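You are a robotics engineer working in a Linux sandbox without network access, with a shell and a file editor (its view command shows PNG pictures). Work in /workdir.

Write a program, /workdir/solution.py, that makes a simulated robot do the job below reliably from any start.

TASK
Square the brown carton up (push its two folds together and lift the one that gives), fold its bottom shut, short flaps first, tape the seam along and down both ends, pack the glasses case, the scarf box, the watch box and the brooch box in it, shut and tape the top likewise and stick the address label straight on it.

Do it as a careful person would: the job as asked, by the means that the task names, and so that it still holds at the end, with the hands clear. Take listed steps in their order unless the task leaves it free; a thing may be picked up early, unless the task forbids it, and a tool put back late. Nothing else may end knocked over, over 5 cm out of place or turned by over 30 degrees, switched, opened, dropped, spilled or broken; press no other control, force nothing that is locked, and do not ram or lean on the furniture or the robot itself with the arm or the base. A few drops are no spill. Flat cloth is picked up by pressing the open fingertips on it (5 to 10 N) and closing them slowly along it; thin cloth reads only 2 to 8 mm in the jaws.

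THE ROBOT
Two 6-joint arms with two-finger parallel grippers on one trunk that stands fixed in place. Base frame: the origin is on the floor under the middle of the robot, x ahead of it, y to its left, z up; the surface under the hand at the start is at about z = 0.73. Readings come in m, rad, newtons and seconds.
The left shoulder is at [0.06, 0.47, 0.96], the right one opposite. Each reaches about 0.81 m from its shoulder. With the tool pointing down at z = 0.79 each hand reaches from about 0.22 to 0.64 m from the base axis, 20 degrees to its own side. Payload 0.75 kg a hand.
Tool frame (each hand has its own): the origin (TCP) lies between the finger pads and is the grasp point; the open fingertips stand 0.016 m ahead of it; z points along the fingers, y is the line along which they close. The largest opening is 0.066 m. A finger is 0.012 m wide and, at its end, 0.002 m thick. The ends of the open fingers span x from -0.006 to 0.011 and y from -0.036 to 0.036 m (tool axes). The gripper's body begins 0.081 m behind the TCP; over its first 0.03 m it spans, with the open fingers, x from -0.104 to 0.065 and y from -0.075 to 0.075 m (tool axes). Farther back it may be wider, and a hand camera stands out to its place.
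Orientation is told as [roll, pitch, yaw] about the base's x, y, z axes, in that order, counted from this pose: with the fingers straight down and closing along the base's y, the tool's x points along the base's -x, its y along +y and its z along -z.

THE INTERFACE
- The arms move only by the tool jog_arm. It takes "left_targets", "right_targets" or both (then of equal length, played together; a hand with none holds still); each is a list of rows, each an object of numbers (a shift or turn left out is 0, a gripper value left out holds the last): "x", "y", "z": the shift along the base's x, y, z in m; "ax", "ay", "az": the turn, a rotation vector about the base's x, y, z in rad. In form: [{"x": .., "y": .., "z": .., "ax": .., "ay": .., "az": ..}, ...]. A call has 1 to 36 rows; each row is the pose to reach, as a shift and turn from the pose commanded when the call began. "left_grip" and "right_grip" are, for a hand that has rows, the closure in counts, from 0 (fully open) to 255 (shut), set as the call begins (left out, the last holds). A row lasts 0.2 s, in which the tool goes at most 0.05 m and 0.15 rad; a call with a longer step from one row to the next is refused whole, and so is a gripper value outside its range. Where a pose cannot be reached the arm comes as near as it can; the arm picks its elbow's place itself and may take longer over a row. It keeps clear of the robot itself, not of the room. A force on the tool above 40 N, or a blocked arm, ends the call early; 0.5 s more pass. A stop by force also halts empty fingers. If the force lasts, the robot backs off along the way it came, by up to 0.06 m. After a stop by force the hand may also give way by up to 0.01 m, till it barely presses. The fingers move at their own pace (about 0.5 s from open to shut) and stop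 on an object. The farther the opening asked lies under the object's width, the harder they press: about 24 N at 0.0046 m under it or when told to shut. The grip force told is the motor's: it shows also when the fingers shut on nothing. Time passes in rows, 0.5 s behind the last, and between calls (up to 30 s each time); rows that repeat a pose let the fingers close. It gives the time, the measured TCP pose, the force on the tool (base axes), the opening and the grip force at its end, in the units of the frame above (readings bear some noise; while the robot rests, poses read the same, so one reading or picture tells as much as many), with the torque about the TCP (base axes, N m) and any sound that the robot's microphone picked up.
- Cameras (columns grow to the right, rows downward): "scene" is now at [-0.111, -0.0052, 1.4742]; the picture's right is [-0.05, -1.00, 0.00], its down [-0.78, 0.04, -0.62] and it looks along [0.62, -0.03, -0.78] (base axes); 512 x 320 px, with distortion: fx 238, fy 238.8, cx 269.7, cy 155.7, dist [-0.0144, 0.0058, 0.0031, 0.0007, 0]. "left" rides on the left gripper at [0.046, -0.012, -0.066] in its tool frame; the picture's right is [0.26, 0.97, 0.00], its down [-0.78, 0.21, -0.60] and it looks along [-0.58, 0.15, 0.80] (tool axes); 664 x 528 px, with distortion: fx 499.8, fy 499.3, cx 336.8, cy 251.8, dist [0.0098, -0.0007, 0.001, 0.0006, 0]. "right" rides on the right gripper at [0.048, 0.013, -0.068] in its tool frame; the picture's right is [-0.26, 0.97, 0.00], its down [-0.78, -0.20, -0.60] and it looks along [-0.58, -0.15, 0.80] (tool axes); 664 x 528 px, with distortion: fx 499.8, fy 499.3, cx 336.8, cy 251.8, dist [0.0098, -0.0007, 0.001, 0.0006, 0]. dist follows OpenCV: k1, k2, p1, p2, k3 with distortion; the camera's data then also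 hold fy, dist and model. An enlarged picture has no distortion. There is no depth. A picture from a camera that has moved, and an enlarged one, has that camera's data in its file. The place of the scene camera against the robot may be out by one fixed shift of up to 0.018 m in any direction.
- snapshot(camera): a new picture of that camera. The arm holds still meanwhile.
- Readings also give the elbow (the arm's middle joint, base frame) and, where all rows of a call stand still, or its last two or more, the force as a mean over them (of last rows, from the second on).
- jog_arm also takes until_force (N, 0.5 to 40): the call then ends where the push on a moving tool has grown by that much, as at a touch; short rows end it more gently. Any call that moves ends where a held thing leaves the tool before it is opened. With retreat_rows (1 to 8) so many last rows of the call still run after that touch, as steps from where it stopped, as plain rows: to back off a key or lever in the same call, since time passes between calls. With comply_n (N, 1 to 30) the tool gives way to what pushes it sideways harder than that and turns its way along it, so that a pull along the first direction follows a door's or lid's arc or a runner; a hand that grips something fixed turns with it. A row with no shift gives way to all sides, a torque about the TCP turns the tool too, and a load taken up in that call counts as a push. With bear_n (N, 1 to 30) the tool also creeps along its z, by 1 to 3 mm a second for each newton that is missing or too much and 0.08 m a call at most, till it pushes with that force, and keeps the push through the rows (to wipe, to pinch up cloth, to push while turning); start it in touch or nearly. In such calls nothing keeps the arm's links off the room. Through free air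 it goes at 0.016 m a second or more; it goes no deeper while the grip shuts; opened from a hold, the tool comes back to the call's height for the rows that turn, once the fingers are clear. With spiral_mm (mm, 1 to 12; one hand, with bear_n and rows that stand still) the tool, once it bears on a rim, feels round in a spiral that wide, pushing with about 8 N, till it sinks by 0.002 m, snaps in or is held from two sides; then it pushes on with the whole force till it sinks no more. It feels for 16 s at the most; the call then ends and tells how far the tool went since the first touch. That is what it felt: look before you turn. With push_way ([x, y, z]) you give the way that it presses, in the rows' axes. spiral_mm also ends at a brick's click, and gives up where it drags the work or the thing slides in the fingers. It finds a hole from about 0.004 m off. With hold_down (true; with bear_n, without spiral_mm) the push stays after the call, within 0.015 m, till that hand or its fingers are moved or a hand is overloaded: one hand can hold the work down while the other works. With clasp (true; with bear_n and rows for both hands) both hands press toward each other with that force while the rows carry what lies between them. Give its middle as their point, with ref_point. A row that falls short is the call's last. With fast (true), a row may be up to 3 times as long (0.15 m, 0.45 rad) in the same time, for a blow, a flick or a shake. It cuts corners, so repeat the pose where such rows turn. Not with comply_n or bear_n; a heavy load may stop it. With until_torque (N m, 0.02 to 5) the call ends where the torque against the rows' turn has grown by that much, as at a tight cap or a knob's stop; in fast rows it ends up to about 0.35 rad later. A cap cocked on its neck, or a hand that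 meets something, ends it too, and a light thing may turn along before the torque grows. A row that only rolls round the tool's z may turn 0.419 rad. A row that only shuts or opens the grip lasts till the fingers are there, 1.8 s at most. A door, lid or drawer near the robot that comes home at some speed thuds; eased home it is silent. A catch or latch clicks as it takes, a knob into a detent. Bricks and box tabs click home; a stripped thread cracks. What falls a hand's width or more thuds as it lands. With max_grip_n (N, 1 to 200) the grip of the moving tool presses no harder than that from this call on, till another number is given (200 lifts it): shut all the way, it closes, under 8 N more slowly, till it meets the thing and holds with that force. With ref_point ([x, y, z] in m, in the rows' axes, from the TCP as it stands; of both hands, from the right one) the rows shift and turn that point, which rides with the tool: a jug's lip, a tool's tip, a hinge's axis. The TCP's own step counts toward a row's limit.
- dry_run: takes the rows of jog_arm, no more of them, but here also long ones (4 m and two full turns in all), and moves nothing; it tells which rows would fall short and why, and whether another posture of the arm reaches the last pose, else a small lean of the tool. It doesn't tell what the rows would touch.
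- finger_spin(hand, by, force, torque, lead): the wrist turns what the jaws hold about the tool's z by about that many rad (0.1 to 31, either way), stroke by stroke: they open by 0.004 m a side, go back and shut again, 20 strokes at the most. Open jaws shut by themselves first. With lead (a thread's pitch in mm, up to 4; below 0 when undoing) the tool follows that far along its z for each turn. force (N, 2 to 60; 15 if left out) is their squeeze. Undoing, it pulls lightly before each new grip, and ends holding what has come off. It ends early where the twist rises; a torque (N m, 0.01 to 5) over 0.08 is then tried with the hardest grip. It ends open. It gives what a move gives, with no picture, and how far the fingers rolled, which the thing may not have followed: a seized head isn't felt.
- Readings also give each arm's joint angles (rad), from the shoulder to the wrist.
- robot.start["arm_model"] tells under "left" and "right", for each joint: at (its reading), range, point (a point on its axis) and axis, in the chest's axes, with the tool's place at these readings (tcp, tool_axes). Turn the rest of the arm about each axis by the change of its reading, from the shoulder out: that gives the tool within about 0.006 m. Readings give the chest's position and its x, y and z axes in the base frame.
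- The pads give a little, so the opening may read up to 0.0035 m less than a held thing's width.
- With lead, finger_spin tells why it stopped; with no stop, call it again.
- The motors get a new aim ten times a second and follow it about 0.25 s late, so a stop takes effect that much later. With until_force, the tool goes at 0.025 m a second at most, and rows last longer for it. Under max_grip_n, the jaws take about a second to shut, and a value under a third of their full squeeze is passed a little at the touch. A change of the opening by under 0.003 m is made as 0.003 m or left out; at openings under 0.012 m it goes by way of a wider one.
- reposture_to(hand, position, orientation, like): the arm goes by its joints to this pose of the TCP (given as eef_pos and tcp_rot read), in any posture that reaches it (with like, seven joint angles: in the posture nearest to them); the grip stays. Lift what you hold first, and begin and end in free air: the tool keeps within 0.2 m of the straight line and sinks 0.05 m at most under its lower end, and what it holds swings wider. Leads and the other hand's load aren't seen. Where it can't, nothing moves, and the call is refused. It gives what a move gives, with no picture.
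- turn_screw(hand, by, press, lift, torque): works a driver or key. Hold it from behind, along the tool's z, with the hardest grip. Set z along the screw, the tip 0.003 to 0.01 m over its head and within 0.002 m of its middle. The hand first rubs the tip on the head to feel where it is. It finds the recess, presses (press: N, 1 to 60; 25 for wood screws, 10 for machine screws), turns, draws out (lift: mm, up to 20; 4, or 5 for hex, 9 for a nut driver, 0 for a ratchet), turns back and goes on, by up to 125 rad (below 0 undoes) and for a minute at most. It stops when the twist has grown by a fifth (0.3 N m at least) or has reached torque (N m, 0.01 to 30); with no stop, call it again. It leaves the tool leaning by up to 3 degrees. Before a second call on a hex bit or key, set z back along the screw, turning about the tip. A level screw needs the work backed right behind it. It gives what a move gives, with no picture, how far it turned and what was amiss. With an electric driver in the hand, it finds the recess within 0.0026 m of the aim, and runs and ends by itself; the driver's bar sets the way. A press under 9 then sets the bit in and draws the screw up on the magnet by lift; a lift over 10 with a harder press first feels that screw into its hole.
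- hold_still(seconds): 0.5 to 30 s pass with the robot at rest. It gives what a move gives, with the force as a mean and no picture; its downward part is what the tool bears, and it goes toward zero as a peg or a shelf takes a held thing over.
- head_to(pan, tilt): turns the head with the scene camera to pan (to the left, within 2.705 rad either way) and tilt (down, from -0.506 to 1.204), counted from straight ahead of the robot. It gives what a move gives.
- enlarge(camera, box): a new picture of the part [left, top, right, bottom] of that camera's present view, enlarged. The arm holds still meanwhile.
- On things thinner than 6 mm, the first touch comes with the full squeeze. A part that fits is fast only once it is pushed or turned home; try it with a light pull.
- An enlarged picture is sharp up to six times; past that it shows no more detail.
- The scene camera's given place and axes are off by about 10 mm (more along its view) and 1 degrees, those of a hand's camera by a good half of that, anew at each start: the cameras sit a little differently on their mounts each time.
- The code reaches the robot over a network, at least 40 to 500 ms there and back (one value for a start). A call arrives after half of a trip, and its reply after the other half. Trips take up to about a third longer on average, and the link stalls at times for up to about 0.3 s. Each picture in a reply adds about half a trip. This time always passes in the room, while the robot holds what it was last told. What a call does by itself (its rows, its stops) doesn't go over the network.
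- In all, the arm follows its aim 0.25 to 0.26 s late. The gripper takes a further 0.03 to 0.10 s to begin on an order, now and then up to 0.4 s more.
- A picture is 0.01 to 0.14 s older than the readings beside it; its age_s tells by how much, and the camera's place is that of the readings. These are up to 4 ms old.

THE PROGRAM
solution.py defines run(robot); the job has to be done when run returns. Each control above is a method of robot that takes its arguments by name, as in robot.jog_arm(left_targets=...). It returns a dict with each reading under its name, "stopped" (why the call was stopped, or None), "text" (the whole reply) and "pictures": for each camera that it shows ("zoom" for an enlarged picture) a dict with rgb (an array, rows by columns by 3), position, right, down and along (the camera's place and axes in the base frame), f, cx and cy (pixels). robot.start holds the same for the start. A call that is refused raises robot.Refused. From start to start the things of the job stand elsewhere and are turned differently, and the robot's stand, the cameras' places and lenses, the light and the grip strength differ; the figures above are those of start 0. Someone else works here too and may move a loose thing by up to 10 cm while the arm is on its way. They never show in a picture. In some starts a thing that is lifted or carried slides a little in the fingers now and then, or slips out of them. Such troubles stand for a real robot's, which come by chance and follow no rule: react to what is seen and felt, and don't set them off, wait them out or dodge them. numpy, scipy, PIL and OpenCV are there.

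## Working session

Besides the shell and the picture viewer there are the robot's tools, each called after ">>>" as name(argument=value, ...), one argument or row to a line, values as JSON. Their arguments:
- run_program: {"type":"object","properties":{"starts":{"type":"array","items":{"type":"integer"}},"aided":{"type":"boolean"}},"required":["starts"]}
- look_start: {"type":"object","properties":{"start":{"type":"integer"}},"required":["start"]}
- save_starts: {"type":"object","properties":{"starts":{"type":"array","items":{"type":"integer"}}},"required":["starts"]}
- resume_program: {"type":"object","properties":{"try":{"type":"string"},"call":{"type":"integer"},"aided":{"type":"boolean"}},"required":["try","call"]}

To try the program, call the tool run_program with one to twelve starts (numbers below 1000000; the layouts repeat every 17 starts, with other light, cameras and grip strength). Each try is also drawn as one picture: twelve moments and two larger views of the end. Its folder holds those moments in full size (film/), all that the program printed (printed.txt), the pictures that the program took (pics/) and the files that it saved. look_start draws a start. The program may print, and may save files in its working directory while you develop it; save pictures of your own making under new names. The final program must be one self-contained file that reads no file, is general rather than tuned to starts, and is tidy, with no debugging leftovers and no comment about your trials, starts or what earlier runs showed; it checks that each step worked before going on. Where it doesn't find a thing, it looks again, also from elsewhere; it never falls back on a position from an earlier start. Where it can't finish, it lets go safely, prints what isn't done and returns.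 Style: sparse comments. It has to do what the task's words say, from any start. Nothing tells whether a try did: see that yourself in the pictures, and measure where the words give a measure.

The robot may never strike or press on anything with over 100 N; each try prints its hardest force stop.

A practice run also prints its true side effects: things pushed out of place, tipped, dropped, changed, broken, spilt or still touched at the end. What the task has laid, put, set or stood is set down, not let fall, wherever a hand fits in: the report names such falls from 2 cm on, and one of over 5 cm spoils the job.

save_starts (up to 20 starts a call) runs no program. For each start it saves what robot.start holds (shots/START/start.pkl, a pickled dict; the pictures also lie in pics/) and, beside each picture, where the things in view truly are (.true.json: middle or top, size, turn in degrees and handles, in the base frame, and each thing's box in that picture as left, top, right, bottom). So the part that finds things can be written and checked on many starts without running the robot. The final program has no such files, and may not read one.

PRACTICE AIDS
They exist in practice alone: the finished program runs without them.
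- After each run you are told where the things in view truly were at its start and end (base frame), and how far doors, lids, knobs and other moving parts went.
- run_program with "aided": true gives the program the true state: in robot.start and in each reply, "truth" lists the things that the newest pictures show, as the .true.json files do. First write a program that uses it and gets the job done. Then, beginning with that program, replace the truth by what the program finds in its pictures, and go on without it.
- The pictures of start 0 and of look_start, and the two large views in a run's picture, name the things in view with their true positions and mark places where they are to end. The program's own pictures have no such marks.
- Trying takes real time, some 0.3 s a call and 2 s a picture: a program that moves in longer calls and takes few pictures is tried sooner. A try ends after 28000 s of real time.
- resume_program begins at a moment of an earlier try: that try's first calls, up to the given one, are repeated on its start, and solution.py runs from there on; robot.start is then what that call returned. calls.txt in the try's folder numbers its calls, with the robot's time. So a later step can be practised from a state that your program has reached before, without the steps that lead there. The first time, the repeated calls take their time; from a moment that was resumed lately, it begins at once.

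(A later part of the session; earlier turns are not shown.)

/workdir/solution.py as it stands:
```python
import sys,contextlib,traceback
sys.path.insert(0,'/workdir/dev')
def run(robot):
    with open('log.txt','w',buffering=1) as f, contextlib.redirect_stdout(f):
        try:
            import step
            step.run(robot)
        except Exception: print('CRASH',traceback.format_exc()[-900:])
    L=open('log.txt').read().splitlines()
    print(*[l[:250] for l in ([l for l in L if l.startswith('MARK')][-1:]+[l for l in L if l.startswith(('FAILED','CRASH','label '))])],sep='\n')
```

```bash
cd /workdir && cat src/50_carton.py src/90_job.py
```

```text
# Handling the carton

HOLD = -0.05
HIGH_RIM, LOW_RIM = TABLE + FLAP + WALL + 0.001, TABLE + WALL + 0.002


def free_place(rig, x, y, yaw, rim, flaps=(0, 0, 0, 0), play=0.04):
    """The carton as near this place as the things round it allow."""
    edge = vec([(a, b, 0) for a in np.linspace(-1, 1, 9) for b in np.linspace(-1, 1, 7)]) * (LONG / 2 + BOARD, SHORT / 2 + BOARD, 0)
    foot, others = edge @ rz(rad(yaw)).T + vec(x, y, TABLE), rig.others("table", *CARTON)
    moves = [vec(a, b, 0) for a, b in itertools.product(np.linspace(-play, play, 9), repeat=2)]
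    move = max(moves, key=lambda m: min(gap_to_blocks(foot + m, 0, others), 0.014) - 0.15 * norm(m)
               + min(foot[:, 0].min() + m[0] - rig.edge + 0.03, 0))
    return Box(vec(x, y, 0) + move, rad(yaw), rim, flaps)


def roomiest(hand, ways, enough=0.3):
    """Of several ways for a hand, the one that keeps its joints farthest from their ends."""
    def worth(way):
        q = vec([inverse(hand, *pose) for pose in way])
        jump = abs(np.diff(q, axis=0)).max() if len(q) > 1 else 0
        return min(min(slack(hand, pose) for pose in way), enough) - (jump > 2) - 0.02 * abs(q[:, 5]).max() * (enough > 0.2)
    return max(ways, key=worth)


def pusher(sleeve, angle, push=0.0, press=0.0, clear=0.0, above=0.0):
    """The right hand with its fingers' sides on the fold that rises.

    As the walls stand up it leans over them and bears down with one finger's edge, so that the carton does not slide."""
    left, a = sleeve.left, rad(angle)
    corner = sleeve.middle - left * (LONG / 2 + clear) + SHORT * (Z * np.sin(a) - left * np.cos(a)) + Z * (2 * BOARD + above)
    roll, slope = rad(np.interp(angle, (45, 85), (0, 45))), rad(np.interp(angle, (20, 45, 95, 135), (6, 25, 72, 64)))
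    taper = np.arctan(0.2 * np.cos(roll) + 0.46 * np.sin(roll))
    normal = left * np.cos(slope) - Z * np.sin(slope)
    R = turn(normal * rad(np.interp(angle, (70, 135), (0, -30)))) @ facing(slanted(-left, np.degrees(slope - taper)), left) @ rz(-roll)
    back = np.interp(angle, (0, 60, 90), (0.01, 0.015, 0.028))
    point = vec(0.0075 + 0.2 * back, (0.016 + 0.46 * back) * min(roll * 4, 1), 0.016 - back)
    return pressing("right", (corner - R @ point, R), unit(sleeve.middle + left * LONG / 2 - corner) * push + normal * press, corner)


def stopper(sleeve, push=0.0, press=0.0, clear=0.0, above=0.0, tilt=21):
    """The left hand with its tips on the table and their corners against the fold that stays down, as high as its crease."""
    point = sleeve.middle + sleeve.left * (LONG / 2 + clear) + Z * (BOARD + above)
    R = facing(slanted(-sleeve.left, tilt), -sleeve.left)
    return pressing("left", (point - R @ vec(0.009, 0, 0.0155), R), -sleeve.left * push - Z * press, point)


def room_to_square(rig, sleeve):
    """The least gap between the other things and the hands or the carton, if it is squared here."""
    others = rig.others("table", *CARTON)
    upright = clasping(sleeve.middle + Z * 0.11 - sleeve.axis * 0.02, sleeve.left, LONG / 2 + 0.03, -sleeve.axis, np.eye(3), 0 * Z)
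    reach = [slack("left", stopper(sleeve, clear=0.01, above=0.07)), *[slack(h, upright[h]) for h in HANDS],
             *[slack("right", pusher(sleeve, *at)) for at in ((2,), (135,), (82, 0, 0, 0, 0.07))]]
    return min((min(reach) - 0.06) * 0.1, clearance("left", stopper(sleeve, clear=0.008), others, hand_points(0.012)),
               clearance("right", pusher(sleeve, 2, clear=0.008), others, hand_points(0.03)),
               *[gap_to_blocks(Sleeve(sleeve.middle, sleeve.yaw, rad(a)).skin(), 0, others) for a in (2, 20, 45, 90, 135)],
               (sleeve.middle[0] - rig.edge - 0.085) * 0.2)


def better_place(rig, sleeve):
    """Where the flat carton can be dragged straight, with more room to square it; None if it has enough."""
    room, others = room_to_square(rig, sleeve), rig.others("table", "platform", *CARTON)
    if room > 0.001:
        return None
    least = min(gap_to_blocks(sleeve.skin(), 0, others), 0.002) - 0.002
    best, score = None, room + 0.002
    for move in itertools.product(np.arange(-0.14, 0.15, 0.01), np.arange(-0.1, 0.11, 0.01), [0]):
        cost = 0.04 * norm(move)
        if 0.012 - cost > score and gap_to_blocks(np.vstack([sleeve.skin() + vec(move) * t for t in (0.25, 0.5, 0.75, 1)]), 0, others) > least:
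            place = Sleeve(sleeve.middle + move, sleeve.yaw, FLAT)
            worth = min(room_to_square(rig, place), 0.012) - cost
            if worth > score:
                best, score = place, worth
    return best


def drag(rig, sleeve, target):
    """Moves the flat carton with the right hand's fingertips pressed on its middle."""
    def hand(middle, up=0.0, press=0.0):
        point = middle - sleeve.left * 0.09 + Z * (0.008 + up)
        return pressing("right", tip_at(point, facing(-Z, -sleeve.axis)), -Z * press, point)

    def miss():
        return (hand(target.middle)[0] - rig.pose("right")[0]) * (1, 1, 0)

    rig.go("right", hand(sleeve.middle, 0.05 + sleeve.rise[2]), grip=FULL)
    if apart(find_sleeve(rig, sleeve.centre, [sleeve.angle], HANDS), sleeve) > 0.01:
        return
    rig.go("right", hand(sleeve.middle, 0.012 + sleeve.rise[2]))
    rig.line("right", hand(sleeve.middle), hand(sleeve.middle, 0, 6), hand(target.middle, 0, 6), speed=0.007, rest=1)
    beyond = 0 * Z
    for _ in range(3):
        if norm(miss()) > 0.003 and norm(beyond) < 0.04:
            beyond = beyond + miss() * min(1, 0.02 / norm(miss()))
            rig.line("right", hand(target.middle + beyond, 0, 6), speed=0.007, rest=1)
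    reached = target.middle - miss()
    rig.line("right", hand(reached, 0, 6), hand(reached), hand(reached, 0.06), speed=0.012)


def raise_walls(rig, sleeve, tilt):
    """Pushes the two folds together and lifts the right one until the walls stand. Tells whether they did."""
    def hands(s, above):
        return {"left": stopper(s, 0, 0, 0.006, above, tilt), "right": pusher(s, np.degrees(s.angle), 0, 0, 0.006, above)}

    def squeeze(*steps, **options):
        rig.lead([{"left": stopper(s, 0.8 * push, 3, tilt=tilt), "right": pusher(s, max(a, angle), push if angle < 10 else min(push, 6))}
                  for a, push in steps], **options)
        return norm(rig.tip("left") - rig.tip("right"))

    rig.travel(hands(sleeve, 0.07), grips={"left": 0.012, "right": 0.03})
    s = find_sleeve(rig, sleeve.centre, [sleeve.angle], HANDS)
    if apart(s, sleeve) > 0.008:
        return False
    angle, most = np.degrees(s.angle), min(15, 6.5 / (s.middle[0] - 0.29 * s.left[0] - 0.06))
    rig.travel(hands(s, 0.02))
    rig.lead([hands(s, 0.006)], speed=0.015)
    rig.settle(*HANDS, within=0.001)
    rig.lead([{"left": stopper(s, 0, 1, 0.004, tilt=tilt), "right": pusher(s, angle, clear=0.004)}], speed=0.005, rest=1)
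    squeeze((2, 3), (5, 5), speed=0.006, rest=1)
    span = squeeze((5, most), speed=0.003, rest=7)
    rig.note("squeezed")
    shrunk = span - squeeze((10, most), (18, 10), (28, 7), speed=0.006, rest=1)
    rig.note(f"raised {shrunk * 1000:.0f}")
    if shrunk < 0.005 and angle < 10:
        squeeze((5, 6), (2, 2), speed=0.01)
        rig.lead([hands(s, 0.003), hands(s, 0.06)], speed=0.01)
        return False
    rig.lead([{"left": stopper(s, back, max(0, 3 - 200 * up), clear, up, lean), "right": pusher(s, max(a, angle), push, press)}
              for a, push, press, back, clear, up, lean in
              ((45, 5, 0, 3, 0, 0, tilt), (60, 2, 2, 2, 0, 0, tilt), (73, 0, 4, 1.5, 0, 0.012, 27), (84, 0, 4, 1, 0, 0.035, 35),
               (95, 0, 4, 0.5, 0.008, 0.05, 40))], speed=0.01, rest=2)
    rig.note("stood")
    rig.line("left", stopper(s, 0, 0, 0.04, 0.07, 40), stopper(s, 0, 0, 0.1, 0.15, 34), stopper(s, 0, 0, 0.2, 0.2))
    return True


def overbend(rig, sleeve, seconds):
    """Bends the walls past square for a while, so that they spring back to square."""
    rig.note("alone")
    rig.line("right", *[pusher(sleeve, a, 0, 4) for a in (100, 110, 120, 128)], pusher(sleeve, 135, 0, 6), speed=0.012, rest=2)
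    rig.note("overbent")
    rig.robot.hold_still(seconds=seconds)
    rig.line("right", *[pusher(sleeve, a, above=0.016 * min(1, (135 - a) / 25)) for a in (125, 110, 95, 85)],
             pusher(sleeve, 82, clear=0.04, above=0.07), speed=0.02)


def square_up(rig):
    seconds, drags = 10, 0
    for tilt in (21, 21, 21, 25, 18, 21, 25, 18, 21, 25, 18, 21):
        sleeve = rig.things["carton"]
        if sleeve.angle > rad(85 if seconds < 30 else 80):
            return
        target = sleeve.angle < rad(35) and drags < 5 and better_place(rig, Sleeve(sleeve.middle, sleeve.yaw, FLAT))
        angles = FLAT, rad(15), rad(45), SQUARE
        try:
            if target:
                drags += 1
                drag(rig, sleeve, target)
            elif raise_walls(rig, sleeve, tilt):
                overbend(rig, rig.things["carton"], seconds)
                seconds, angles = min(2 * seconds, 30), angles[::-1]
        except Failed as trouble:
            print("Squaring again:", trouble)
            rig.withdraw(*HANDS)
        find_sleeve(rig, rig.things["carton"].centre, angles, HANDS)
    raise Failed("the carton does not open")


def clasping(centre, n, half, side, roll, offset, push=0.0):
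    """Both hands' tips on two opposite walls: the shut left hand is the pivot, the open right one does the turning."""
    R = facing(n, roll @ side)
    axes = {"left": facing(slanted(heading(rad(-75)) - 1.5 * n, 81), -Z - 0.35 * X), "right": turn(R[:, 1] * -rad(10) * R[2, 0]) @ R}
    out = {}
    for hand, R in axes.items():
        point, inward = centre + SIDE[hand] * n * half + roll @ offset, -SIDE[hand] * n
        corner = R @ vec(0.0045, 0, 0) + inward * 0.005 * abs(inward @ R[:, 0])
        out[hand] = pressing(hand, tip_at(point - corner, R), inward * push, point)
    return out


def clasp(rig, thing, find, grasp, half, target, target_axis, angle, lift):
    """Takes the carton between the hands, turns it about the line between them and sets it down.

    Grasp gives the carton's centre, the way to the left hand, the right hand's x and how far the tips are off the centre."""
    def hands(centre, n, gap, roll, push=0.0):
        swung = rz(bearing(n) - bearing(axis))
        return clasping(centre, n, half + gap, swung @ side, turn(n * roll), swung @ offset, push)

    def hover(thing):
        nonlocal middle, axis, side, offset
        middle, axis, side, offset = grasp(thing)
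        rig.travel(hands(middle + Z * 0.04, axis, 0.03, 0), grips={"left": 0, "right": 0.06})

    push = 6
    middle, axis, side, offset = grasp(thing)
    middle, axis, side, offset = grasp(approach(thing, hover, find))
    rig.lead([hands(middle, axis, 0.012, 0)], speed=0.02)
    rig.settle(*HANDS)
    rig.lead([hands(middle, axis, 0, 0, push)], speed=0.008, rest=1)
    rig.note("clasped")
    top = vec(target[0], target[1], lift)
    steps = [hands(middle + Z * 0.03, axis, 0, 0, push)]
    for t in np.linspace(0, 1, 1 + int(abs(angle) / rad(10)))[1:]:
        s = min(1, 0.3 + 0.7 * abs(angle) * t / rad(30))
        steps.append(hands(middle + (top - middle) * s, unit(axis + (target_axis - axis) * min(1, 2 * t)), 0, angle * t, push))
    rig.lead(steps, speed=0.02, swing=0.1, rest=1)
    rig.note("turned")
    rig.lead([hands(target, target_axis, 0, angle, push)], speed=0.012, rest=1)
    rig.note("down")
    rig.lead([hands(target, target_axis, 0.012, angle)], speed=0.01)
    rig.lead([hands(target + Z * 0.04, target_axis, 0.05, angle)])


def lying_grasp(sleeve):
    return sleeve.centre, sleeve.left, -sleeve.axis, Z * 0.018 - sleeve.axis * 0.022


def stand_on_top(rig, sleeve, place):
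    """Stands the squared carton on its top flaps, with its long side from left to right."""
    clasp(rig, sleeve, lambda s: find_sleeve(rig, s.centre, [SQUARE], HANDS), lying_grasp, LONG / 2 + BOARD,
          vec(place[0], place[1], TABLE + FLAP + WALL / 2), Y, np.pi / 2, 0.91)
    return find_box(rig, Box(place, np.pi / 2, TABLE + FLAP + WALL + 0.001), free=HANDS)


def turn_over(rig, box, place):
    clasp(rig, box, lambda b: find_box(rig, b, free=HANDS), lambda b: (b.at(0, 0, -WALL / 2), b.across, Z, -Z * 0.022), SHORT / 2 + BOARD,
          place.at(0, 0, 0.003 - WALL / 2), place.across, -np.pi, 0.925)
    return find_box(rig, place, free=HANDS)


def flap_way(hand, hinge, inward, arc, fingers, opening=FULL, side=1):
    """Poses that lead the leading fingertip round a hinge: (angle from upright, radius, force).

    The finger is on the flap's outside for side 1 and on its inside for side -1."""
    ways = []
    for sign in (1, -1):
        R = facing(fingers, sign * np.cross(Z, inward))
        finger = R @ vec(0.003, (opening / 2 + 0.001) * np.sign(R[:, 1] @ inward), 0.016)
        way = []
        for angle, radius, force in arc:
            out, onward = Z * np.cos(rad(angle)) + inward * np.sin(rad(angle)), inward * np.cos(rad(angle)) - Z * np.sin(rad(angle))
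            point = hinge + out * radius - onward * BOARD * (side > 0)
            way.append(pressing(hand, (point - finger, R), onward * force * side, point))
        ways.append(way)
    return roomiest(hand, ways)


def splay_long_flaps(rig):
    """Bends both long flaps outward, so that the hand fits between them. Their edges need not slide on the fingers."""
    def ways(box):
        out = {}
        for hand, tilt in (("left", 35), ("right", 25)):
            tips = [FLAP * heading(-rad(a)) - 0.018 * heading(-rad(max(a, tilt + 5))) for a in (-12, 0, 15, 30, 45, 60, 72, 82)]
            arc = [(np.degrees(bearing(t)), norm(t), 1.5 * (i > 1)) for i, t in enumerate(tips)]
            out[hand] = flap_way(hand, box.at(0, SIDE[hand] * SHORT / 2), -SIDE[hand] * box.across, arc,
                                 slanted(-SIDE[hand] * box.across, tilt) + box.along * 0.3 * (hand == "left"), 0.045, -1)
        return out

    def hover(box):
        rig.travel({h: (w[0][0] - w[0][1][:, 2] * 0.05, w[0][1]) for h, w in ways(box).items()}, grips=dict.fromkeys(HANDS, 0.045))

    for _ in range(3):
        box = approach(rig.things["carton"].near_yaw(0), hover, lambda b: find_box(rig, b, (1, 3), HANDS))
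        rig.settle(*HANDS)
        rig.follow(ways(box), speed=0.012, rest=2)
        rig.note("splayed")
        rig.robot.hold_still(seconds=8)
        rig.follow({h: [w[-2], w[-3], (w[-3][0] + Z * 0.07, w[-3][1])] for h, w in ways(box).items()}, speed=0.015)
        keep(rig, box.bent(0, -45))
        rig.park(*HANDS)
        box = find_box(rig, box.bent(0, -35), (1, 3), HANDS)
        if box.flaps[1::2].max() < -25:
            return
    raise Failed("the long flaps do not stay apart")


def fold_short_flaps(rig, packed):
    """Both short flaps at once, so that the carton stays put, and well past flat, so that they stay down.

    The open sleeve tends to shear under the push, which jams the flaps. Pushing a little off the middle holds it square."""
    depth, opening = (124, 0) if packed else (138, FULL)
    arc = [(-18, 0.11, 0) if packed else (-35, 0.075, 0), (-15, 0.055, 0)]
    arc += [(a, 0.045, 3) for a in range(0, depth - 4, 15)] + [(depth, 0.045, 5)]

    def ways(box):
        box = box.near_yaw(rad(130))
        fingers = {h: slanted(-SIDE[h] * box.along, 40) for h in HANDS}
        if packed:
            fingers = {"left": slanted(box.across - 0.5 * box.along, 38), "right": slanted(box.along, 8)}
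        return {h: flap_way(h, box.at(SIDE[h] * LONG / 2, 0.03 if packed else SIDE[h] * aside, -0.004), -SIDE[h] * box.along,
                            arc, fingers[h], opening) for h in HANDS}

    def hover(box):
        rig.travel({h: w[0] for h, w in ways(box).items()}, grips=dict.fromkeys(HANDS, opening))

    for aside in (0.008, 0.018, 0, 0.028):
        box = approach(rig.things["carton"], hover, lambda b: find_box(rig, b, free=HANDS))
        way = ways(box)
        rig.follow({h: w[1:2] for h, w in way.items()})
        rig.settle(*HANDS)
        rig.follow({h: w[2:9] for h, w in way.items()}, speed=0.01, rest=1)
        jammed = max(rig.pose(h)[0][2] - rig.aim[h][0][2] for h in HANDS) > 0.013
        fine(rig, f"level {jammed}")  #dev
        if not jammed:
            rig.follow({h: w[9:] for h, w in way.items()}, speed=0.01, rest=2)
            rig.note("bent")
            rig.robot.hold_still(seconds=10)
        rig.follow({h: [(rig.aim[h][0] + Z * 0.05, w[0][1]), (w[0][0] + Z * 0.03, w[0][1])] for h, w in way.items()}, speed=0.02)
        box = find_box(rig, box.folded({0: 30 if jammed else 75, 2: 30 if jammed else 75}), (0, 2), HANDS)
        rig.note(f"shorts {box.flaps.round()}")
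        if box.flaps[::2].min() > 40 and not jammed:
            keep(rig, box.folded(dict.fromkeys((0, 2), 78 if packed else 88)))
            return
    raise Failed("the short flaps do not stay down")


def slide(rig, box, target, flap):
    """Pinches an upright flap, given by the way from the middle to it, and slides the carton to the target."""
    def way(box):
        stages = [Box(box.middle + (target.middle - box.middle) * t, box.yaw + wrap(target.yaw - box.yaw) * t, box.rim)
                  for t in np.linspace(0, 1, 10)]
        return roomiest("right", [[(b.at(flap[0] * (LONG + BOARD) / 2, flap[1] * (SHORT + BOARD) / 2, FLAP - 0.022),
                                    facing(-Z, sign * (b.across if flap[0] else b.along))) for b in stages] for sign in (1, -1)])

    def hover(box):
        p, R = way(box)[0]
        rig.go("right", (p + Z * 0.06, R), grip=0.05)

    for _ in range(3):
        box = approach(box, hover, lambda b: find_box(rig, b, free=["right"]))
        rig.line("right", way(box)[0], speed=0.02)
        rig.settle("right")
        rig.grip("right", 0, max_grip_n=200)
        rig.line("right", *[(p + Z * 0.003, R) for p, R in way(box)], speed=0.012, swing=0.08)
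        rig.settle("right")
        rig.note("swung")
        rig.grip("right", 0.04)
        rig.shift("right", Z * 0.06)
        box = find_box(rig, Box(target.middle, target.yaw, box.rim, box.flaps), free=["right"])
        if apart(box, target) < 0.016:
            return box
    raise Failed("the carton does not follow the hand")


def on_seam(box, along, across=0.0, up=0.0, force=0 * Z):
    """The open left hand with its fingertips astride the seam."""
    way = unit(box.along - box.across)
    point = box.at(along, across, BOARD + 0.004 + up)
    return pressing("left", tip_at(point, facing(slanted(way, 42), -way)), force, point)


class Closing:
    """Folds both long flaps flat and leaves the left hand holding them down."""

    def __init__(self, rig):
        self.rig, self.box, self.force = rig, rig.things["carton"].near_yaw(0), 2.0

    def hand(self, hand, inward, up, push=0.0, press=0.0):
        """A hand with its leading fingertips so far inward of its flap's hinge and above it."""
        box = self.box
        if hand == "left":
            return on_seam(box, 0.035, SHORT / 2 + 0.031 - inward, up - BOARD, -box.across * push - Z * press)
        point = box.at(0.025, inward - SHORT / 2 - 0.008, up + 0.003)
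        return pressing(hand, tip_at(point, facing(slanted(box.across, 35), box.across)), box.across * push - Z * press, point)

    def on_flap(self, hand, angle):
        radius = np.interp(angle, (44, 60), (0.07, 0.069 if hand == "left" else 0.062))
        sin, cos = np.sin(rad(angle)), np.cos(rad(angle))
        press = max(self.force * sin, np.interp(angle, (45, 60, 75, 90), (0, 2, 4, 8.5)))
        return self.hand(hand, radius * sin - BOARD * cos, radius * cos + BOARD * sin, self.force * cos, press)

    def wedge(self, back, up, push=0.0):
        """The right hand across the short flaps, with its tips inside the left wall."""
        point = self.box.at(0, SHORT / 2 - 0.004 - back, up)
        return pressing("right", tip_at(point, facing(slanted(self.box.across, 56), -self.box.across)), self.box.across * push, point)

    def hover(self, box, poses):
        self.box = box
        self.rig.travel(poses(), grips=dict.fromkeys(HANDS, FULL))

    def approach(self, poses):
        approach(self.box, lambda box: self.hover(box, poses), lambda box: find_box(self.rig, box, free=HANDS))

    def bend(self, first, poses):
        """Bends flaps half way in, and pushes as hard as their creases turn out to need."""
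        for angles in (range(first, 1, 15), [15], [30], [44], [44]):
            ways = {h: [poses(a)[h] for a in angles] for h in poses(0)}
            self.rig.follow(ways, speed=0.012, rest=1)
            push = self.rig.effort({h: -SIDE[h] * self.box.across for h in ways})
            self.force = np.clip(push / np.cos(rad(angles[-1])) + 0.3, 1.5, 7)
            print(f"   crease {angles[-1]} {self.force:.1f}", end="")  #dev

    def lies_flat(self, *hands):
        tips = [(self.rig.tip(h) - self.box.at(0, 0)) @ rz(self.box.yaw) for h in hands]
        print("   tips", (vec(tips)[:, 1:] * 1000).round())  #dev
        if max(tip[2] for tip in tips) > 0.02 or max(abs(tip[1]) - 0.02 * (h == "left") for h, tip in zip(hands, tips)) > 0.058:
            raise Failed("a long flap does not go down")

    def both(self):
        self.approach(lambda: {h: self.hand(h, -0.035, 0.06) for h in HANDS})
        self.rig.settle(*HANDS)
        self.bend(-15, lambda a: {h: self.on_flap(h, a) for h in HANDS})
        self.rig.lead([{h: self.on_flap(h, a) for h in HANDS} for a in (60, 75, 90)], speed=0.01, rest=3)

    def left_first(self):
        """In the packed carton the short flaps stay half up, so the right hand holds them down for the left flap."""
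        rig = self.rig
        self.approach(lambda: {"left": self.hand("left", -0.085, 0.055), "right": self.wedge(0.05, 0.11)})
        rig.line("right", self.wedge(0.012, 0.04), speed=0.02)
        rig.settle(*HANDS)
        rig.line("right", self.wedge(0.008, 0), self.wedge(0.002, -0.018), speed=0.01, rest=1)
        rig.note("wedged")
        self.bend(-45, lambda a: {"left": self.on_flap("left", a), "right": self.wedge(0.002, -0.018, self.force * np.cos(rad(a)) * (a > -45))})
        rig.grip("right", 0.02, rest=6)
        rig.note("left half")
        rig.lead([{"left": self.on_flap("left", a), "right": self.wedge(back, up)} for a, back, up in
                  ((52, 0.015, -0.01), (60, 0.04, 0.005), (68, 0.075, 0.028), (76, 0.11, 0.06), (85, 0.14, 0.09), (90, 0.17, 0.12))], speed=0.012)
        rig.note("left flat")
        self.lies_flat("left")
        self.box = find_box(rig, self.box.folded({0: 90, 1: 90, 2: 90}), [3])

    def right_last(self):
        rig = self.rig
        rig.go("right", self.hand("right", -0.085, 0.055), grip=FULL)
        rig.line("left", self.hand("left", 0.065, BOARD, 0, 8), speed=0.01)
        self.bend(-45, lambda a: {"right": self.on_flap("right", a)})
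        rig.line("right", *[self.on_flap("right", a) for a in (60, 75, 90)], speed=0.012, rest=3)

    def hold(self):
        """The left hand goes astride the seam and takes the right flap over."""
        rig = self.rig
        rig.note("folded")
        box = self.box = find_box(rig, self.box.bent(90, 90))
        self.lies_flat(*HANDS)
        rig.line("left", self.hand("left", 0.07, BOARD + 0.004, 0, 3), on_seam(box, HOLD + 0.015, 0.02, 0.005, -box.across - Z * 2),
                 on_seam(box, HOLD, 0, 0.004, -box.across - Z * 2), speed=0.01, rest=1)
        rig.settle("left", within=0.006)
        rig.line("left", on_seam(box, HOLD, force=-Z * 9), speed=0.01, rest=1)
        rig.line("right", self.hand("right", 0.06, 0.04), self.hand("right", -0.03, 0.08))
        rig.note("held")
        box = find_box(rig, box)
        view = rig.zoom(box.at(0, 0), 3.2)
        gap = view.sample(plane(box.at(0, -0.04), box.along * 0.005, -box.across * 0.005, 7, 7), evidence(rig, view, ["carton"], []))
        print("   gap", gap.mean().round(2))  #dev
        if gap.mean() < 0.25:
            raise Failed("the right long flap does not stay down")


def fold_long_flaps(rig, packed):
    closing = Closing(rig)
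    if packed and closing.box.flaps[1] < 40:
        closing.left_first()
        closing.right_last()
    else:
        closing.both()
    closing.hold()


# The job. Each step begins by looking, so that it can be done again after a hitch.


def stand(rig):
    review_items(rig)
    if isinstance(rig.things["carton"], Sleeve):
        square_up(rig)
        stand_on_top(rig, rig.things["carton"], free_place(rig, 0.41, -0.18, 90, HIGH_RIM).middle)


def swing_bottom(rig):
    rig.park("left")
    slide(rig, rig.things["carton"].near_yaw(rad(125)), free_place(rig, 0.4, -0.17, 158, HIGH_RIM, play=0.015), (0, 1))


def swing_top(rig):
    rig.park("left")
    slide(rig, rig.things["carton"].near_yaw(0), free_place(rig, 0.42, -0.155, -22, LOW_RIM, play=0.015), (-1, 0))


def seal(rig, packed):
    box = rig.things["carton"].near_yaw(0)
    held = box.flaps.min() > 80 and seam_taped(rig, find_box(rig, box, free=HANDS)).sum() > 3
    if not held:
        fold_long_flaps(rig, packed)
    tape_seam(rig, not held)
    rig.park(*HANDS)
    rig.note("taped", 3)


def turn_up(rig):
    review_items(rig)
    if rig.things["carton"].rim > LOW_RIM:
        turn_over(rig, rig.things["carton"].near_yaw(0), free_place(rig, 0.42, -0.21, -5, LOW_RIM))


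STEPS = [("find the things", take_stock),
         ("square the carton up", square_up),
         ("stand it on its top", stand),
         ("fold the bottom's short flaps", lambda rig: fold_short_flaps(rig, False)),
         ("turn it for taping", swing_bottom),
         ("shut and tape the bottom", lambda rig: seal(rig, False)),
         ("turn it upright", turn_up),
         ("spread the top's long flaps", splay_long_flaps),
         ("pack the four things", pack),
         ("turn it for taping", swing_top),
         ("fold the top's short flaps", lambda rig: fold_short_flaps(rig, True)),
         ("shut and tape the top", lambda rig: seal(rig, True)),
         ("stick the label on", stick_label)]


def make_safe(rig):
    """Lays the tape gun back, lets go of the rest and parks the hands."""
    if rig.gun and holding(rig, "right"):
        with contextlib.suppress(Failed):
            rig.resync("right")
            rig.shift("right", Z * 0.05 if rig.aim["right"][0][2] < 1.1 else 0 * Z, speed=0.015)
        with contextlib.suppress(Failed):
            put_gun_back(rig)
    rig.gun = None
    for hand in HANDS[::-1]:
        with contextlib.suppress(Failed):
            rig.withdraw(hand)


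def attempt(rig, step):
    for _ in range(3):
        try:
            step(rig)
            return True
        except (Failed, rig.robot.Refused) as trouble:
            print("Trouble:", trouble)
            print([f"{f.name}:{f.lineno}" for f in __import__("traceback").extract_tb(trouble.__traceback__)[1:]])  #dev
            rig.note("trouble")
            make_safe(rig)
    return False


def run(robot):
    rig = Rig(robot)
    for n, (_, step) in enumerate(STEPS):
        if not attempt(rig, step):
            print("Not done:", "; ".join(name for name, _ in STEPS[n:]))
            return
    print("The carton is packed, taped and labelled.")
```

```bash
cd /workdir && cat dev/env.py dev/w.sh dev/log.sh; ls runs | tail -20
```

```text
"""dev harness: loads src/*.py into this namespace and adds state saving and truth"""
import glob,os,pickle,time,sys
for _f in sorted(glob.glob('/workdir/src/*.py')): exec(compile(open(_f).read(),_f,'exec'))
np.set_printoptions(precision=3,suppress=True,linewidth=170)
deg=np.degrees
class Spy:
    def __init__(s,robot):
        s._r=robot; s.start=robot.start; s.Refused=robot.Refused; s.n=0; s.truth={}; s.fresh={}; s.last=robot.start; s.log=[]; s._take(robot.start)
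    def _take(s,r):
        if 'left_eef_pos' in r: s.last=r
        for t in r.get('truth') or []: s.truth[t['name']]=t
        if r.get('truth') and r.get('pictures'): s.fresh={t['name']:t for t in r['truth']}
    def __getattr__(s,k):
        f=getattr(s._r,k)
        def g(**kw):
            s.n+=1
            try: r=f(**kw)
            except s.Refused as e: print(f'   [{s.n}] REFUSED {k}',str(e)[:200]); raise
            s._take(r)
            extra=[l for l in r['text'].split('\n') if l and not l.startswith(('time','left_','right_','chest','head','left joints','right joints','stops so far','hardest'))]
            if extra and k not in('snapshot','enlarge','head_to'): print(f'   [{s.n}]>>',' | '.join(extra).replace('the force on the tool changed by as much as was asked; the commanded pose now lies on the row\'s line, as far along as the tool got','touch')[:200])
            if r.get('stopped') and 'left_force' in r: print('     F',r['left_force'],r['right_force'],'qL',r['left_joint angles'],'qR',r['right_joint angles'])
            return r
        return g
def _key(r): return vec(r['time'],*r['left_eef_pos'],*r['right_eef_pos'])
def mark(rig,name):
    spy=rig.robot; rig.now=spy.hold_still(seconds=0.5)
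    d={k:v for k,v in rig.__dict__.items() if k!='robot'}
    pickle.dump((d,spy.n,spy.truth),open('/workdir/state/%s.pkl'%'_'.join(map(str,_key(rig.now))),'wb')); print(f'MARK {name} call {spy.n} t={rig.now["time"]}')
def begin(robot,cls=None):
    spy=Spy(robot); cls=cls or Rig
    if robot.start['time']==0: return cls(spy)
    me=_key(robot.start); c=[]
    for f in glob.glob('/workdir/state/*.pkl'):
        d=abs(vec([float(x) for x in os.path.basename(f)[:-4].split('_')])-me)
        if d[1:].max()<0.02 and d[0]<30: c.append((round(d[1:].max()*1000+d[0],1),-os.path.getmtime(f),f))
    d,spy.n,t=pickle.load(open(min(c)[2],'rb')); spy.truth={**t,**spy.truth}; print('resumed, mismatch',min(c)[0])
    rig=cls.__new__(cls); rig.__dict__.update(d); rig.robot=spy; rig.now=robot.start
    rig.rips=getattr(rig,'rips',0); rig.home=getattr(rig,'home',None)
    if 'drift' not in d:
        rig.drift={h:np.zeros(6) for h in HANDS}; rig.trim={h:np.zeros(6) for h in HANDS}; rig.weight={h:(0.,np.zeros(3)) for h in HANDS}
    return rig
def say(rig,tag='',hs=HANDS):
    for h in hs:
        p,R=rig.pose(h)
        print(f"[{rig.robot.n}] {tag} {h[0]} p={p} e={((p-rig.aim[h][0])*1000).round()} er={deg(rotvec(R@rig.aim[h][1].T)).round()} F={vec(rig.now[h+'_force']).round()} w={rig.width(h)}".replace(". "," ").replace(".]","]").replace("  "," "))
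def cframe(rig):
    """carton centre and axes (to left wall, to back wall, to top) from the newest truth"""
    T={k.replace('brown carton','').strip():v for k,v in rig.robot.fresh.items() if k.startswith('brown carton')}
    M={'':(0,-.0867,0),'back wall':(0,.0867,0),'left wall':(.1218,0,0),'right wall':(-.1218,0,0)}
    a=[];w=[]
    for k,v in M.items():
        if k in T: a.append(v); w.append(T[k]['centre'])
    for s,m in (('front',(0,-.0867,.051)),('back',(0,.0867,.051)),('left',(.1218,0,.047)),('right',(-.1218,0,.047))):
        for e,g in (('top',1),('bottom',-1)):
            k=f'{s} {e} flap'
            if k in T: a.append((m[0],m[1],m[2]*g)); w.append(T[k]['pivot'])
    if len(a)<3: return np.zeros(3),np.eye(3)
    a=vec(a);w=vec(w); R=Rotation.align_vectors(w-w.mean(0),a-a.mean(0))[0].as_matrix()
    return w.mean(0)-R@a.mean(0),R
def cshow(rig,tag=''):
    c,R=cframe(rig); o=[]; F=rig.robot.fresh
    for n in ('left wall','left bottom','right bottom','front bottom','back bottom','left top','right top','front top','back top'):
        t=F.get('brown carton '+n+('' if 'wall' in n else ' flap'))
        if n=='left wall' and not t: t=F.get('brown carton right wall')
        o.append('%.0f'%t['now'] if t else '?')
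    print(f'{tag}:',f'c={c} long={R[:,0].round(2)} up={R[:,2].round(2)}' if o[0]=='?' or abs(float(o[0])-90)<15 else '',f'wall {o[0]} B',*o[1:5],'T',*o[5:]); return c,R
def _note(rig,tag,times=2.2):
    rig.zoom(vec(0.42,-0.17,0.87),times)
    if tag in('touch','lifted','in','dragged'): print(tag,end=' ')
    else: cshow(rig,tag)
    if getattr(rig,'verbose',1): say(rig,'')
    if tag in('touch','lifted','in','out','dragged'):
        h=[h for h in HANDS if norm(rig.aim[h][0]-PARK[h][0])>.05]; say(rig,'',h)
        near=[t for n,t in rig.robot.fresh.items() if n in ITEMS and h and norm(vec(t['centre'])-rig.pose(h[0])[0])<.1]
        if tag in('lifted','in'): print('     ',*[f"{t['name'][:5]} {t['centre']} {t['yaw']} tilt {t['tilt']}" for t in near])
Rig.note=_note
def now(rig,n):
    t=rig.robot.fresh.get('brown carton '+n) or rig.robot.truth.get('brown carton '+n); return t['now']
def gshow(tp,tag=''):
    rig,box=tp.rig,tp.box
    rig.zoom(box.at(0,0,0.03),2.0)
    g=rig.robot.fresh.get('red tape gun')
    o,G=rig.gun; p,R=rig.pose('right'); B=np.c_[box.along,box.across,Z]; t=''
    if g:
        d=vec(g['centre'])-g['handles'][0]; M=R@slipped(rig.gun,rock=tp.rock)[1]
        def res(x):
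            A=M@turn(x); return np.r_[(A@vec(.0934,.017,0)-d)/.0004,(deg(np.arccos(A[2,2]))-g['tilt'])/.3,wrap(bearing(A[:,0])-rad(g['yaw']))*norm(A[:2,0])/.003,x[0]/.2]
        x=least_squares(res,np.zeros(3)).x; A=M@turn(x)
        ro=vec(g['handles'][0])+A@vec(.234,-.032,0); c,C=cframe(rig)
        al=C[:,0]*np.sign(C[:,0]@box.along); up=C[:,2]*np.sign(C[2,2]); T=np.c_[al,np.cross(up,al),up]
        t=f"TRUE {((T.T@(ro-c)-Z*.0505)*1000).round()} err {deg(x).round()} axis {deg(T.T@A[:,2])[::2].round()} box {(c[:2]*1000).round()}"
    print(f"   {tag} w{rig.width('right')*1000:.1f} n {(tp.where()*1000).round()} rock {deg(tp.rock):.1f} {t}".replace(". "," ").replace(".]","]"))
def true_feeder(rig):
    l=rig.robot.truth['address label']; a=rad(l['yaw']); f=vec(l['centre'])+heading(a+np.pi/2)*0.026
    return [block(f,a,.06,.059,.805),block(l['centre'],a,.038,.057,.806)]
def ishow(rig):
    for n in SIZES:
        t=rig.robot.fresh.get(n)
        if t: print('   ',n[:5],t['centre'],t['yaw'],t['tilt'],end=';')
    print()
def lshow(rig,tag,cam='left'):
    p,R=rig.pose(cam); rig.zoom(p+R[:,2]*0.05,5); l=rig.robot.fresh.get('address label')
    print(tag,'tip',p+R[:,2]*.016,'w',rig.width('left'),l and (l['centre'],l['yaw'],l['tilt'],l['foot_top_z']))

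_search=Rig.search
def _s(rig,what,spot,point,times,free=()):
    n=[0]
    def sp(v):
        n[0]+=1; r=spot(v)
        if not r: print(f'   [{rig.robot.n}] miss {what} #{n[0]}',getattr(env_last,'v',''))
        return r
    r=_search(rig,what,sp,point,times,free)
    if what=='carton' and getattr(rig,'showfit',1) and not rig.gun: print(f'   fit {r.middle[:2]} {deg(r.yaw):.0f}',r.flaps.round() if hasattr(r,'flaps') else round(deg(r.angle)),env_last.v)
    return r
Rig.search=_s
class env_last: v=''
_likeness=likeness
def likeness(*a):
    r=_likeness(*a); env_last.v=vec(r).round(3); return r
_edge_match=edge_match
def edge_match(*a):
    r=_edge_match(*a); env_last.v=vec(r).round(3); env_last.all.append(env_last.v[0]); return r
env_last.all=[]

def gauge(rig):
    """rigid map truth -> my frame, from items and gun on the table"""
    if not hasattr(rig,'gau'):
        a=[];b=[]
        for n in ITEMS+['address label']:
            t=rig.robot.truth.get(n)
            if t and n in rig.things: a.append(t['centre'][:2]); b.append(rig.things[n].middle[:2])
        t=rig.robot.truth['red tape gun']; g=rig.things['tape gun']
        a+=[t['handles'][0][:2]]*3; b+=[g.at(vec(-.234,.032,0))[:2]]*3
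        a=vec(a);b=vec(b);A=a-a.mean(0);B=b-b.mean(0); th=np.arctan2((A[:,0]*B[:,1]-A[:,1]*B[:,0]).sum(),(A*B).sum())
        R=rz(th); rig.gau=R,np.r_[b.mean(0),0]-R@np.r_[a.mean(0),0]
        print('gauge',deg(th).round(2),rig.gau[1],'res',((a@R[:2,:2].T+rig.gau[1][:2]-b)*1000).round().ravel())
    return rig.gau
def fine(rig,tag=''):
    rig.zoom(vec(0.42,-0.17,0.89),3); F=rig.robot.fresh; c,R=cframe(rig)
    print(tag,c[:2],*[f"{n[0]}{F['brown carton '+n]['now']:.1f}" if 'brown carton '+n in F else '?' for n in ('left wall','left bottom flap','right bottom flap','front bottom flap','back bottom flap')],'up',R[:2,2].round(3),
      *[f"{h[0]} e={((rig.pose(h)[0]-rig.aim[h][0])*1000).round()} F={vec(rig.now[h+'_force']).round()}".replace(". "," ").replace(".]","]") for h in HANDS])
def revive(robot,run,name,k=0):
    """rig from a named mark of a run, for a resume at a later call"""
    import vis
    rig=vis.saved(run,[i for i,m in enumerate(vis.marks(run)) if m[0].startswith(name)][k]); rig.robot=Spy(robot); rig.now=robot.start; rig.verbose=0; rig.showfit=0
    for h in HANDS: rig.adopt(h); rig.unsure.add(h)
    return rig
#!/bin/bash
sed -E 's/ +/ /g; s/rock \S+ //; s/box \[[^]]*\]//; s/\[[0-9]+\]>> heard: (.*)/\1/' $(ls -d /workdir/runs/$1* | head -1)/log.txt | tr '\n' '|' | sed -E 's/(rip|snap)\|/\1 /g' | tr '|' '\n' | cut -c1-170
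#!/bin/bash
# log.sh RUNPREFIX [width]
for d in /workdir/runs/$1*; do echo "== $d"; cut -c1-${2:-220} $(find $d -name log.txt | head -1); done
104_start6
104_start7
104_start8
104_start9
105_start12
105_start13
105_start14
105_start15
105_start16
105_start18
105_start19
105_start20
105_start21
105_start22
105_start23
105_start25
106_start15
107_start16
108_start16
109_start14
```

```bash
cd /workdir && bash dev/w.sh 109; cat dev/tab.py | head -40; cat build.py
```

```text
 cells [-1. -1. -1. 0. 0. 0. -1. -1. -1. -1.]
 crease 0 1.5 crease 15 1.5 crease 30 1.5 crease 44 1.5 crease 44 1.5folded: c=[ 0.416 -0.175 0.866] long=[-0.92 0.39 -0. ] up=[ 0. 0. -1.] wall 89 B 90 90 90 90 T ? 0 3 
 tips [[ 50. 7.]
 [-33. 2.]]
held: c=[ 0.415 -0.175 0.866] long=[-0.92 0.39 0. ] up=[-0. -0. -1.] wall 89 B 90 90 90 90 T -0 ? 2 -1
 gap 0.99
flipped [ 0.424 -0.587 2.25 ] [0.962 0.516 0.954 0.232]
flipped [ 0.424 -0.586 2.245] [0.952 0.511 0.915 0.243]
hanging: c=[ 0.415 -0.174 0.866] long=[-0.92 0.39 0. ] up=[-0. 0. -1.] wall 89 B 90 90 90 90 T -0 ? ? -0
hanging: c=[ 0.416 -0.174 0.866] long=[-0.92 0.39 0. ] up=[-0. 0. -1.] wall 89 B 90 90 90 90 T -0 ? ? -0
MARK gun call 63 t=401.6
 hold -1.1 0.4 match 0.84 0.55 arrived w19.5 n [118 1 91] TRUE [138 5 98] err [-2 1 5] axis [2 0] 
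 before w19.5 n [149 1 -57] TRUE [171 6 -55] err [-2 1 5] axis [ 2 -0] 
 give -5.0 give -1.9 hold 0.9 0.0 match 0.82 0.68 w20.0 n [136 7 -60] TRUE [141 0 -57] err [-15 -0 2] axis [16 -0] 
 give -4.3 give -1.7 righted w20.8 n [136 3 -59] TRUE [141 -5 -58] err [-15 -1 3] axis [16 2] 
 rip  give 0.0 rip  up w20.8 n [136 3 -7] TRUE [141 -3 -6] err [-14 -1 3] axis [15 3] 
 rip  give -1.3 hold -2.7 -0.1 match 0.83 0.49 w19.2 n [106 -10 17] TRUE [103 -9 16] err [-9 1 1] axis [9 4] 
 rip  give 1.2 righted w19.2 n [104 -1 16] TRUE [92 3 15] err [-8 2 -1] axis [10 0] 
 rip  give 1.3 hold 1.7 -0.2 match 0.83 0.52 w19.2 n [81 1 16] TRUE [69 -2 15] err [-7 0 -1] axis [8 1] 
 rip  give -0.7 hold 0.3 -0.1 match 0.85 0.30 w19.0 n [33 -4 16] TRUE [22 -7 16] err [-6 0 -1] axis [7 2] 
 rip, rip  give 0.1 hold -0.7 -0.2 match 0.87 0.30 w19.0 n [-15 -9 16] TRUE [-24 -11 16] err [-7 1 -1] axis [8 3] 
 give 0.8 righted w19.0 n [-19 -0 16] TRUE [-31 -2 16] err [-7 1 -1] axis [8 1] 
 rip, rip  give -0.3 hold -0.5 -0.2 match 0.73 0.25 w19.0 n [-71 -4 16] TRUE [-81 -6 16] err [-8 1 -1] axis [8 2] 
 give -0.2 righted w19.0 n [-75 -1 16] TRUE [-85 -0 15] err [-6 1 -1] axis [7 0] 
 rip  hold -0.1 -0.0 match 0.50 0.23 hold 0.5 -0.8 match 0.53 0.24 w19.0 n [-150 -1 15] TRUE [-161 -4 13] err [-9 1 -1] axis [9 1] 
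MARK off call 141 t=496.0
 give -5.0 give -1.7 wall w19.2 n [-136 -0 -4] TRUE [-137 -1 -10] err [1 0 1] axis [-0 5] 
 rip  give 0.2 wall w19.2 n [-136 2 -29] TRUE [-136 0 -33] err [ 2 -0 1] axis [-1 4] 
 rip  give -0.3 wall w19.2 n [-136 -0 -55] TRUE [-136 -1 -61] err [2 0 1] axis [-1 4] 
 snap  cells [0.47 0.43 0.42]
 cells [1. 1. 1. 1. 1. 1. 1. 1. 1. 1.]
 cells [0.88 0.86 0.84]
taped: c=[0. 0. 0.] long=[1. 0. 0.] up=[0. 0. 1.] wall ? B ? ? ? ? T ? ? ? ?
True
MARK 5: call 168 t=548.3
import re,sys,glob
for d in sorted(glob.glob(f'/workdir/runs/{sys.argv[1]}_*'),key=lambda d:int(d.split('start')[1])):
    T=open(d+'/log.txt').read(); k=d.split('start')[1]
    for i,p in enumerate(T.split('MARK gun')[1:]):
        top='MARK 6' in T[:T.index(p)]
        p=re.split(r'MARK \d',p)[0]
        g=lambda tag:[(list(map(int,m[0].split())),list(map(int,m[1].split())),m[2],m[3]) for m in re.findall(tag+r' n \[([^\]]*)\] rock \S+ TRUE \[([^\]]*)\] tw (\S+) .*?box \[([^\]]*)\]',re.sub(r'\.(?=[ \]])','',p))]
        c=[m for m in re.findall(r'cells \[([^\]]*)\]',p) if len(m.split())==3]; c=[''.join('#' if float(x)>.12 else '.' for x in m.split()) for m in c]
        s=''
        if g('before'): 
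            a=p.split(' up n')[0]; u=g('up')
            s+=f"far {c[0] if len(c)==2 else '?'} n{u[0][0][0]} T{u[0][1]} rips {a.count('rip')} " if u else 'far x '
        w=g('wall')
        if w: s+=f"| near {c[-1] if c else '?'} z {[x[1][2] for x in w]} y {[x[1][1] for x in w]} tw {w[-1][2]} gives {re.findall(r'give (\S+) +(?:wall|\[)',p.split('MARK off')[1])} box {w[0][3]} > {w[-1][3]}"
        print(k,'T' if top else 'B',re.sub(' +',' ',s).replace("'",'').replace(',',''))
"""Joins src/*.py into solution.py without the practice lines."""
import glob,re,ast,sys
out=[]
for f in sorted(glob.glob('/workdir/src/*.py')):
    for l in open(f).read().splitlines():
        if l.endswith('#dev') or re.match(r'\s*(rig\.note|gshow|lshow|mark|fine)\(',l): continue
        out.append(l)
s='\n'.join(out).rstrip()+'\n'
s=re.sub(r'\n{4,}','\n\n\n',s)
ast.parse(s)
assert not re.search(r'#dev|\.note\(|gshow|lshow|\bmark\(|\bfine\(',s)
open(sys.argv[1] if len(sys.argv)>1 else '/workdir/solution.py','w').write(s); print(len(out),'lines')
```

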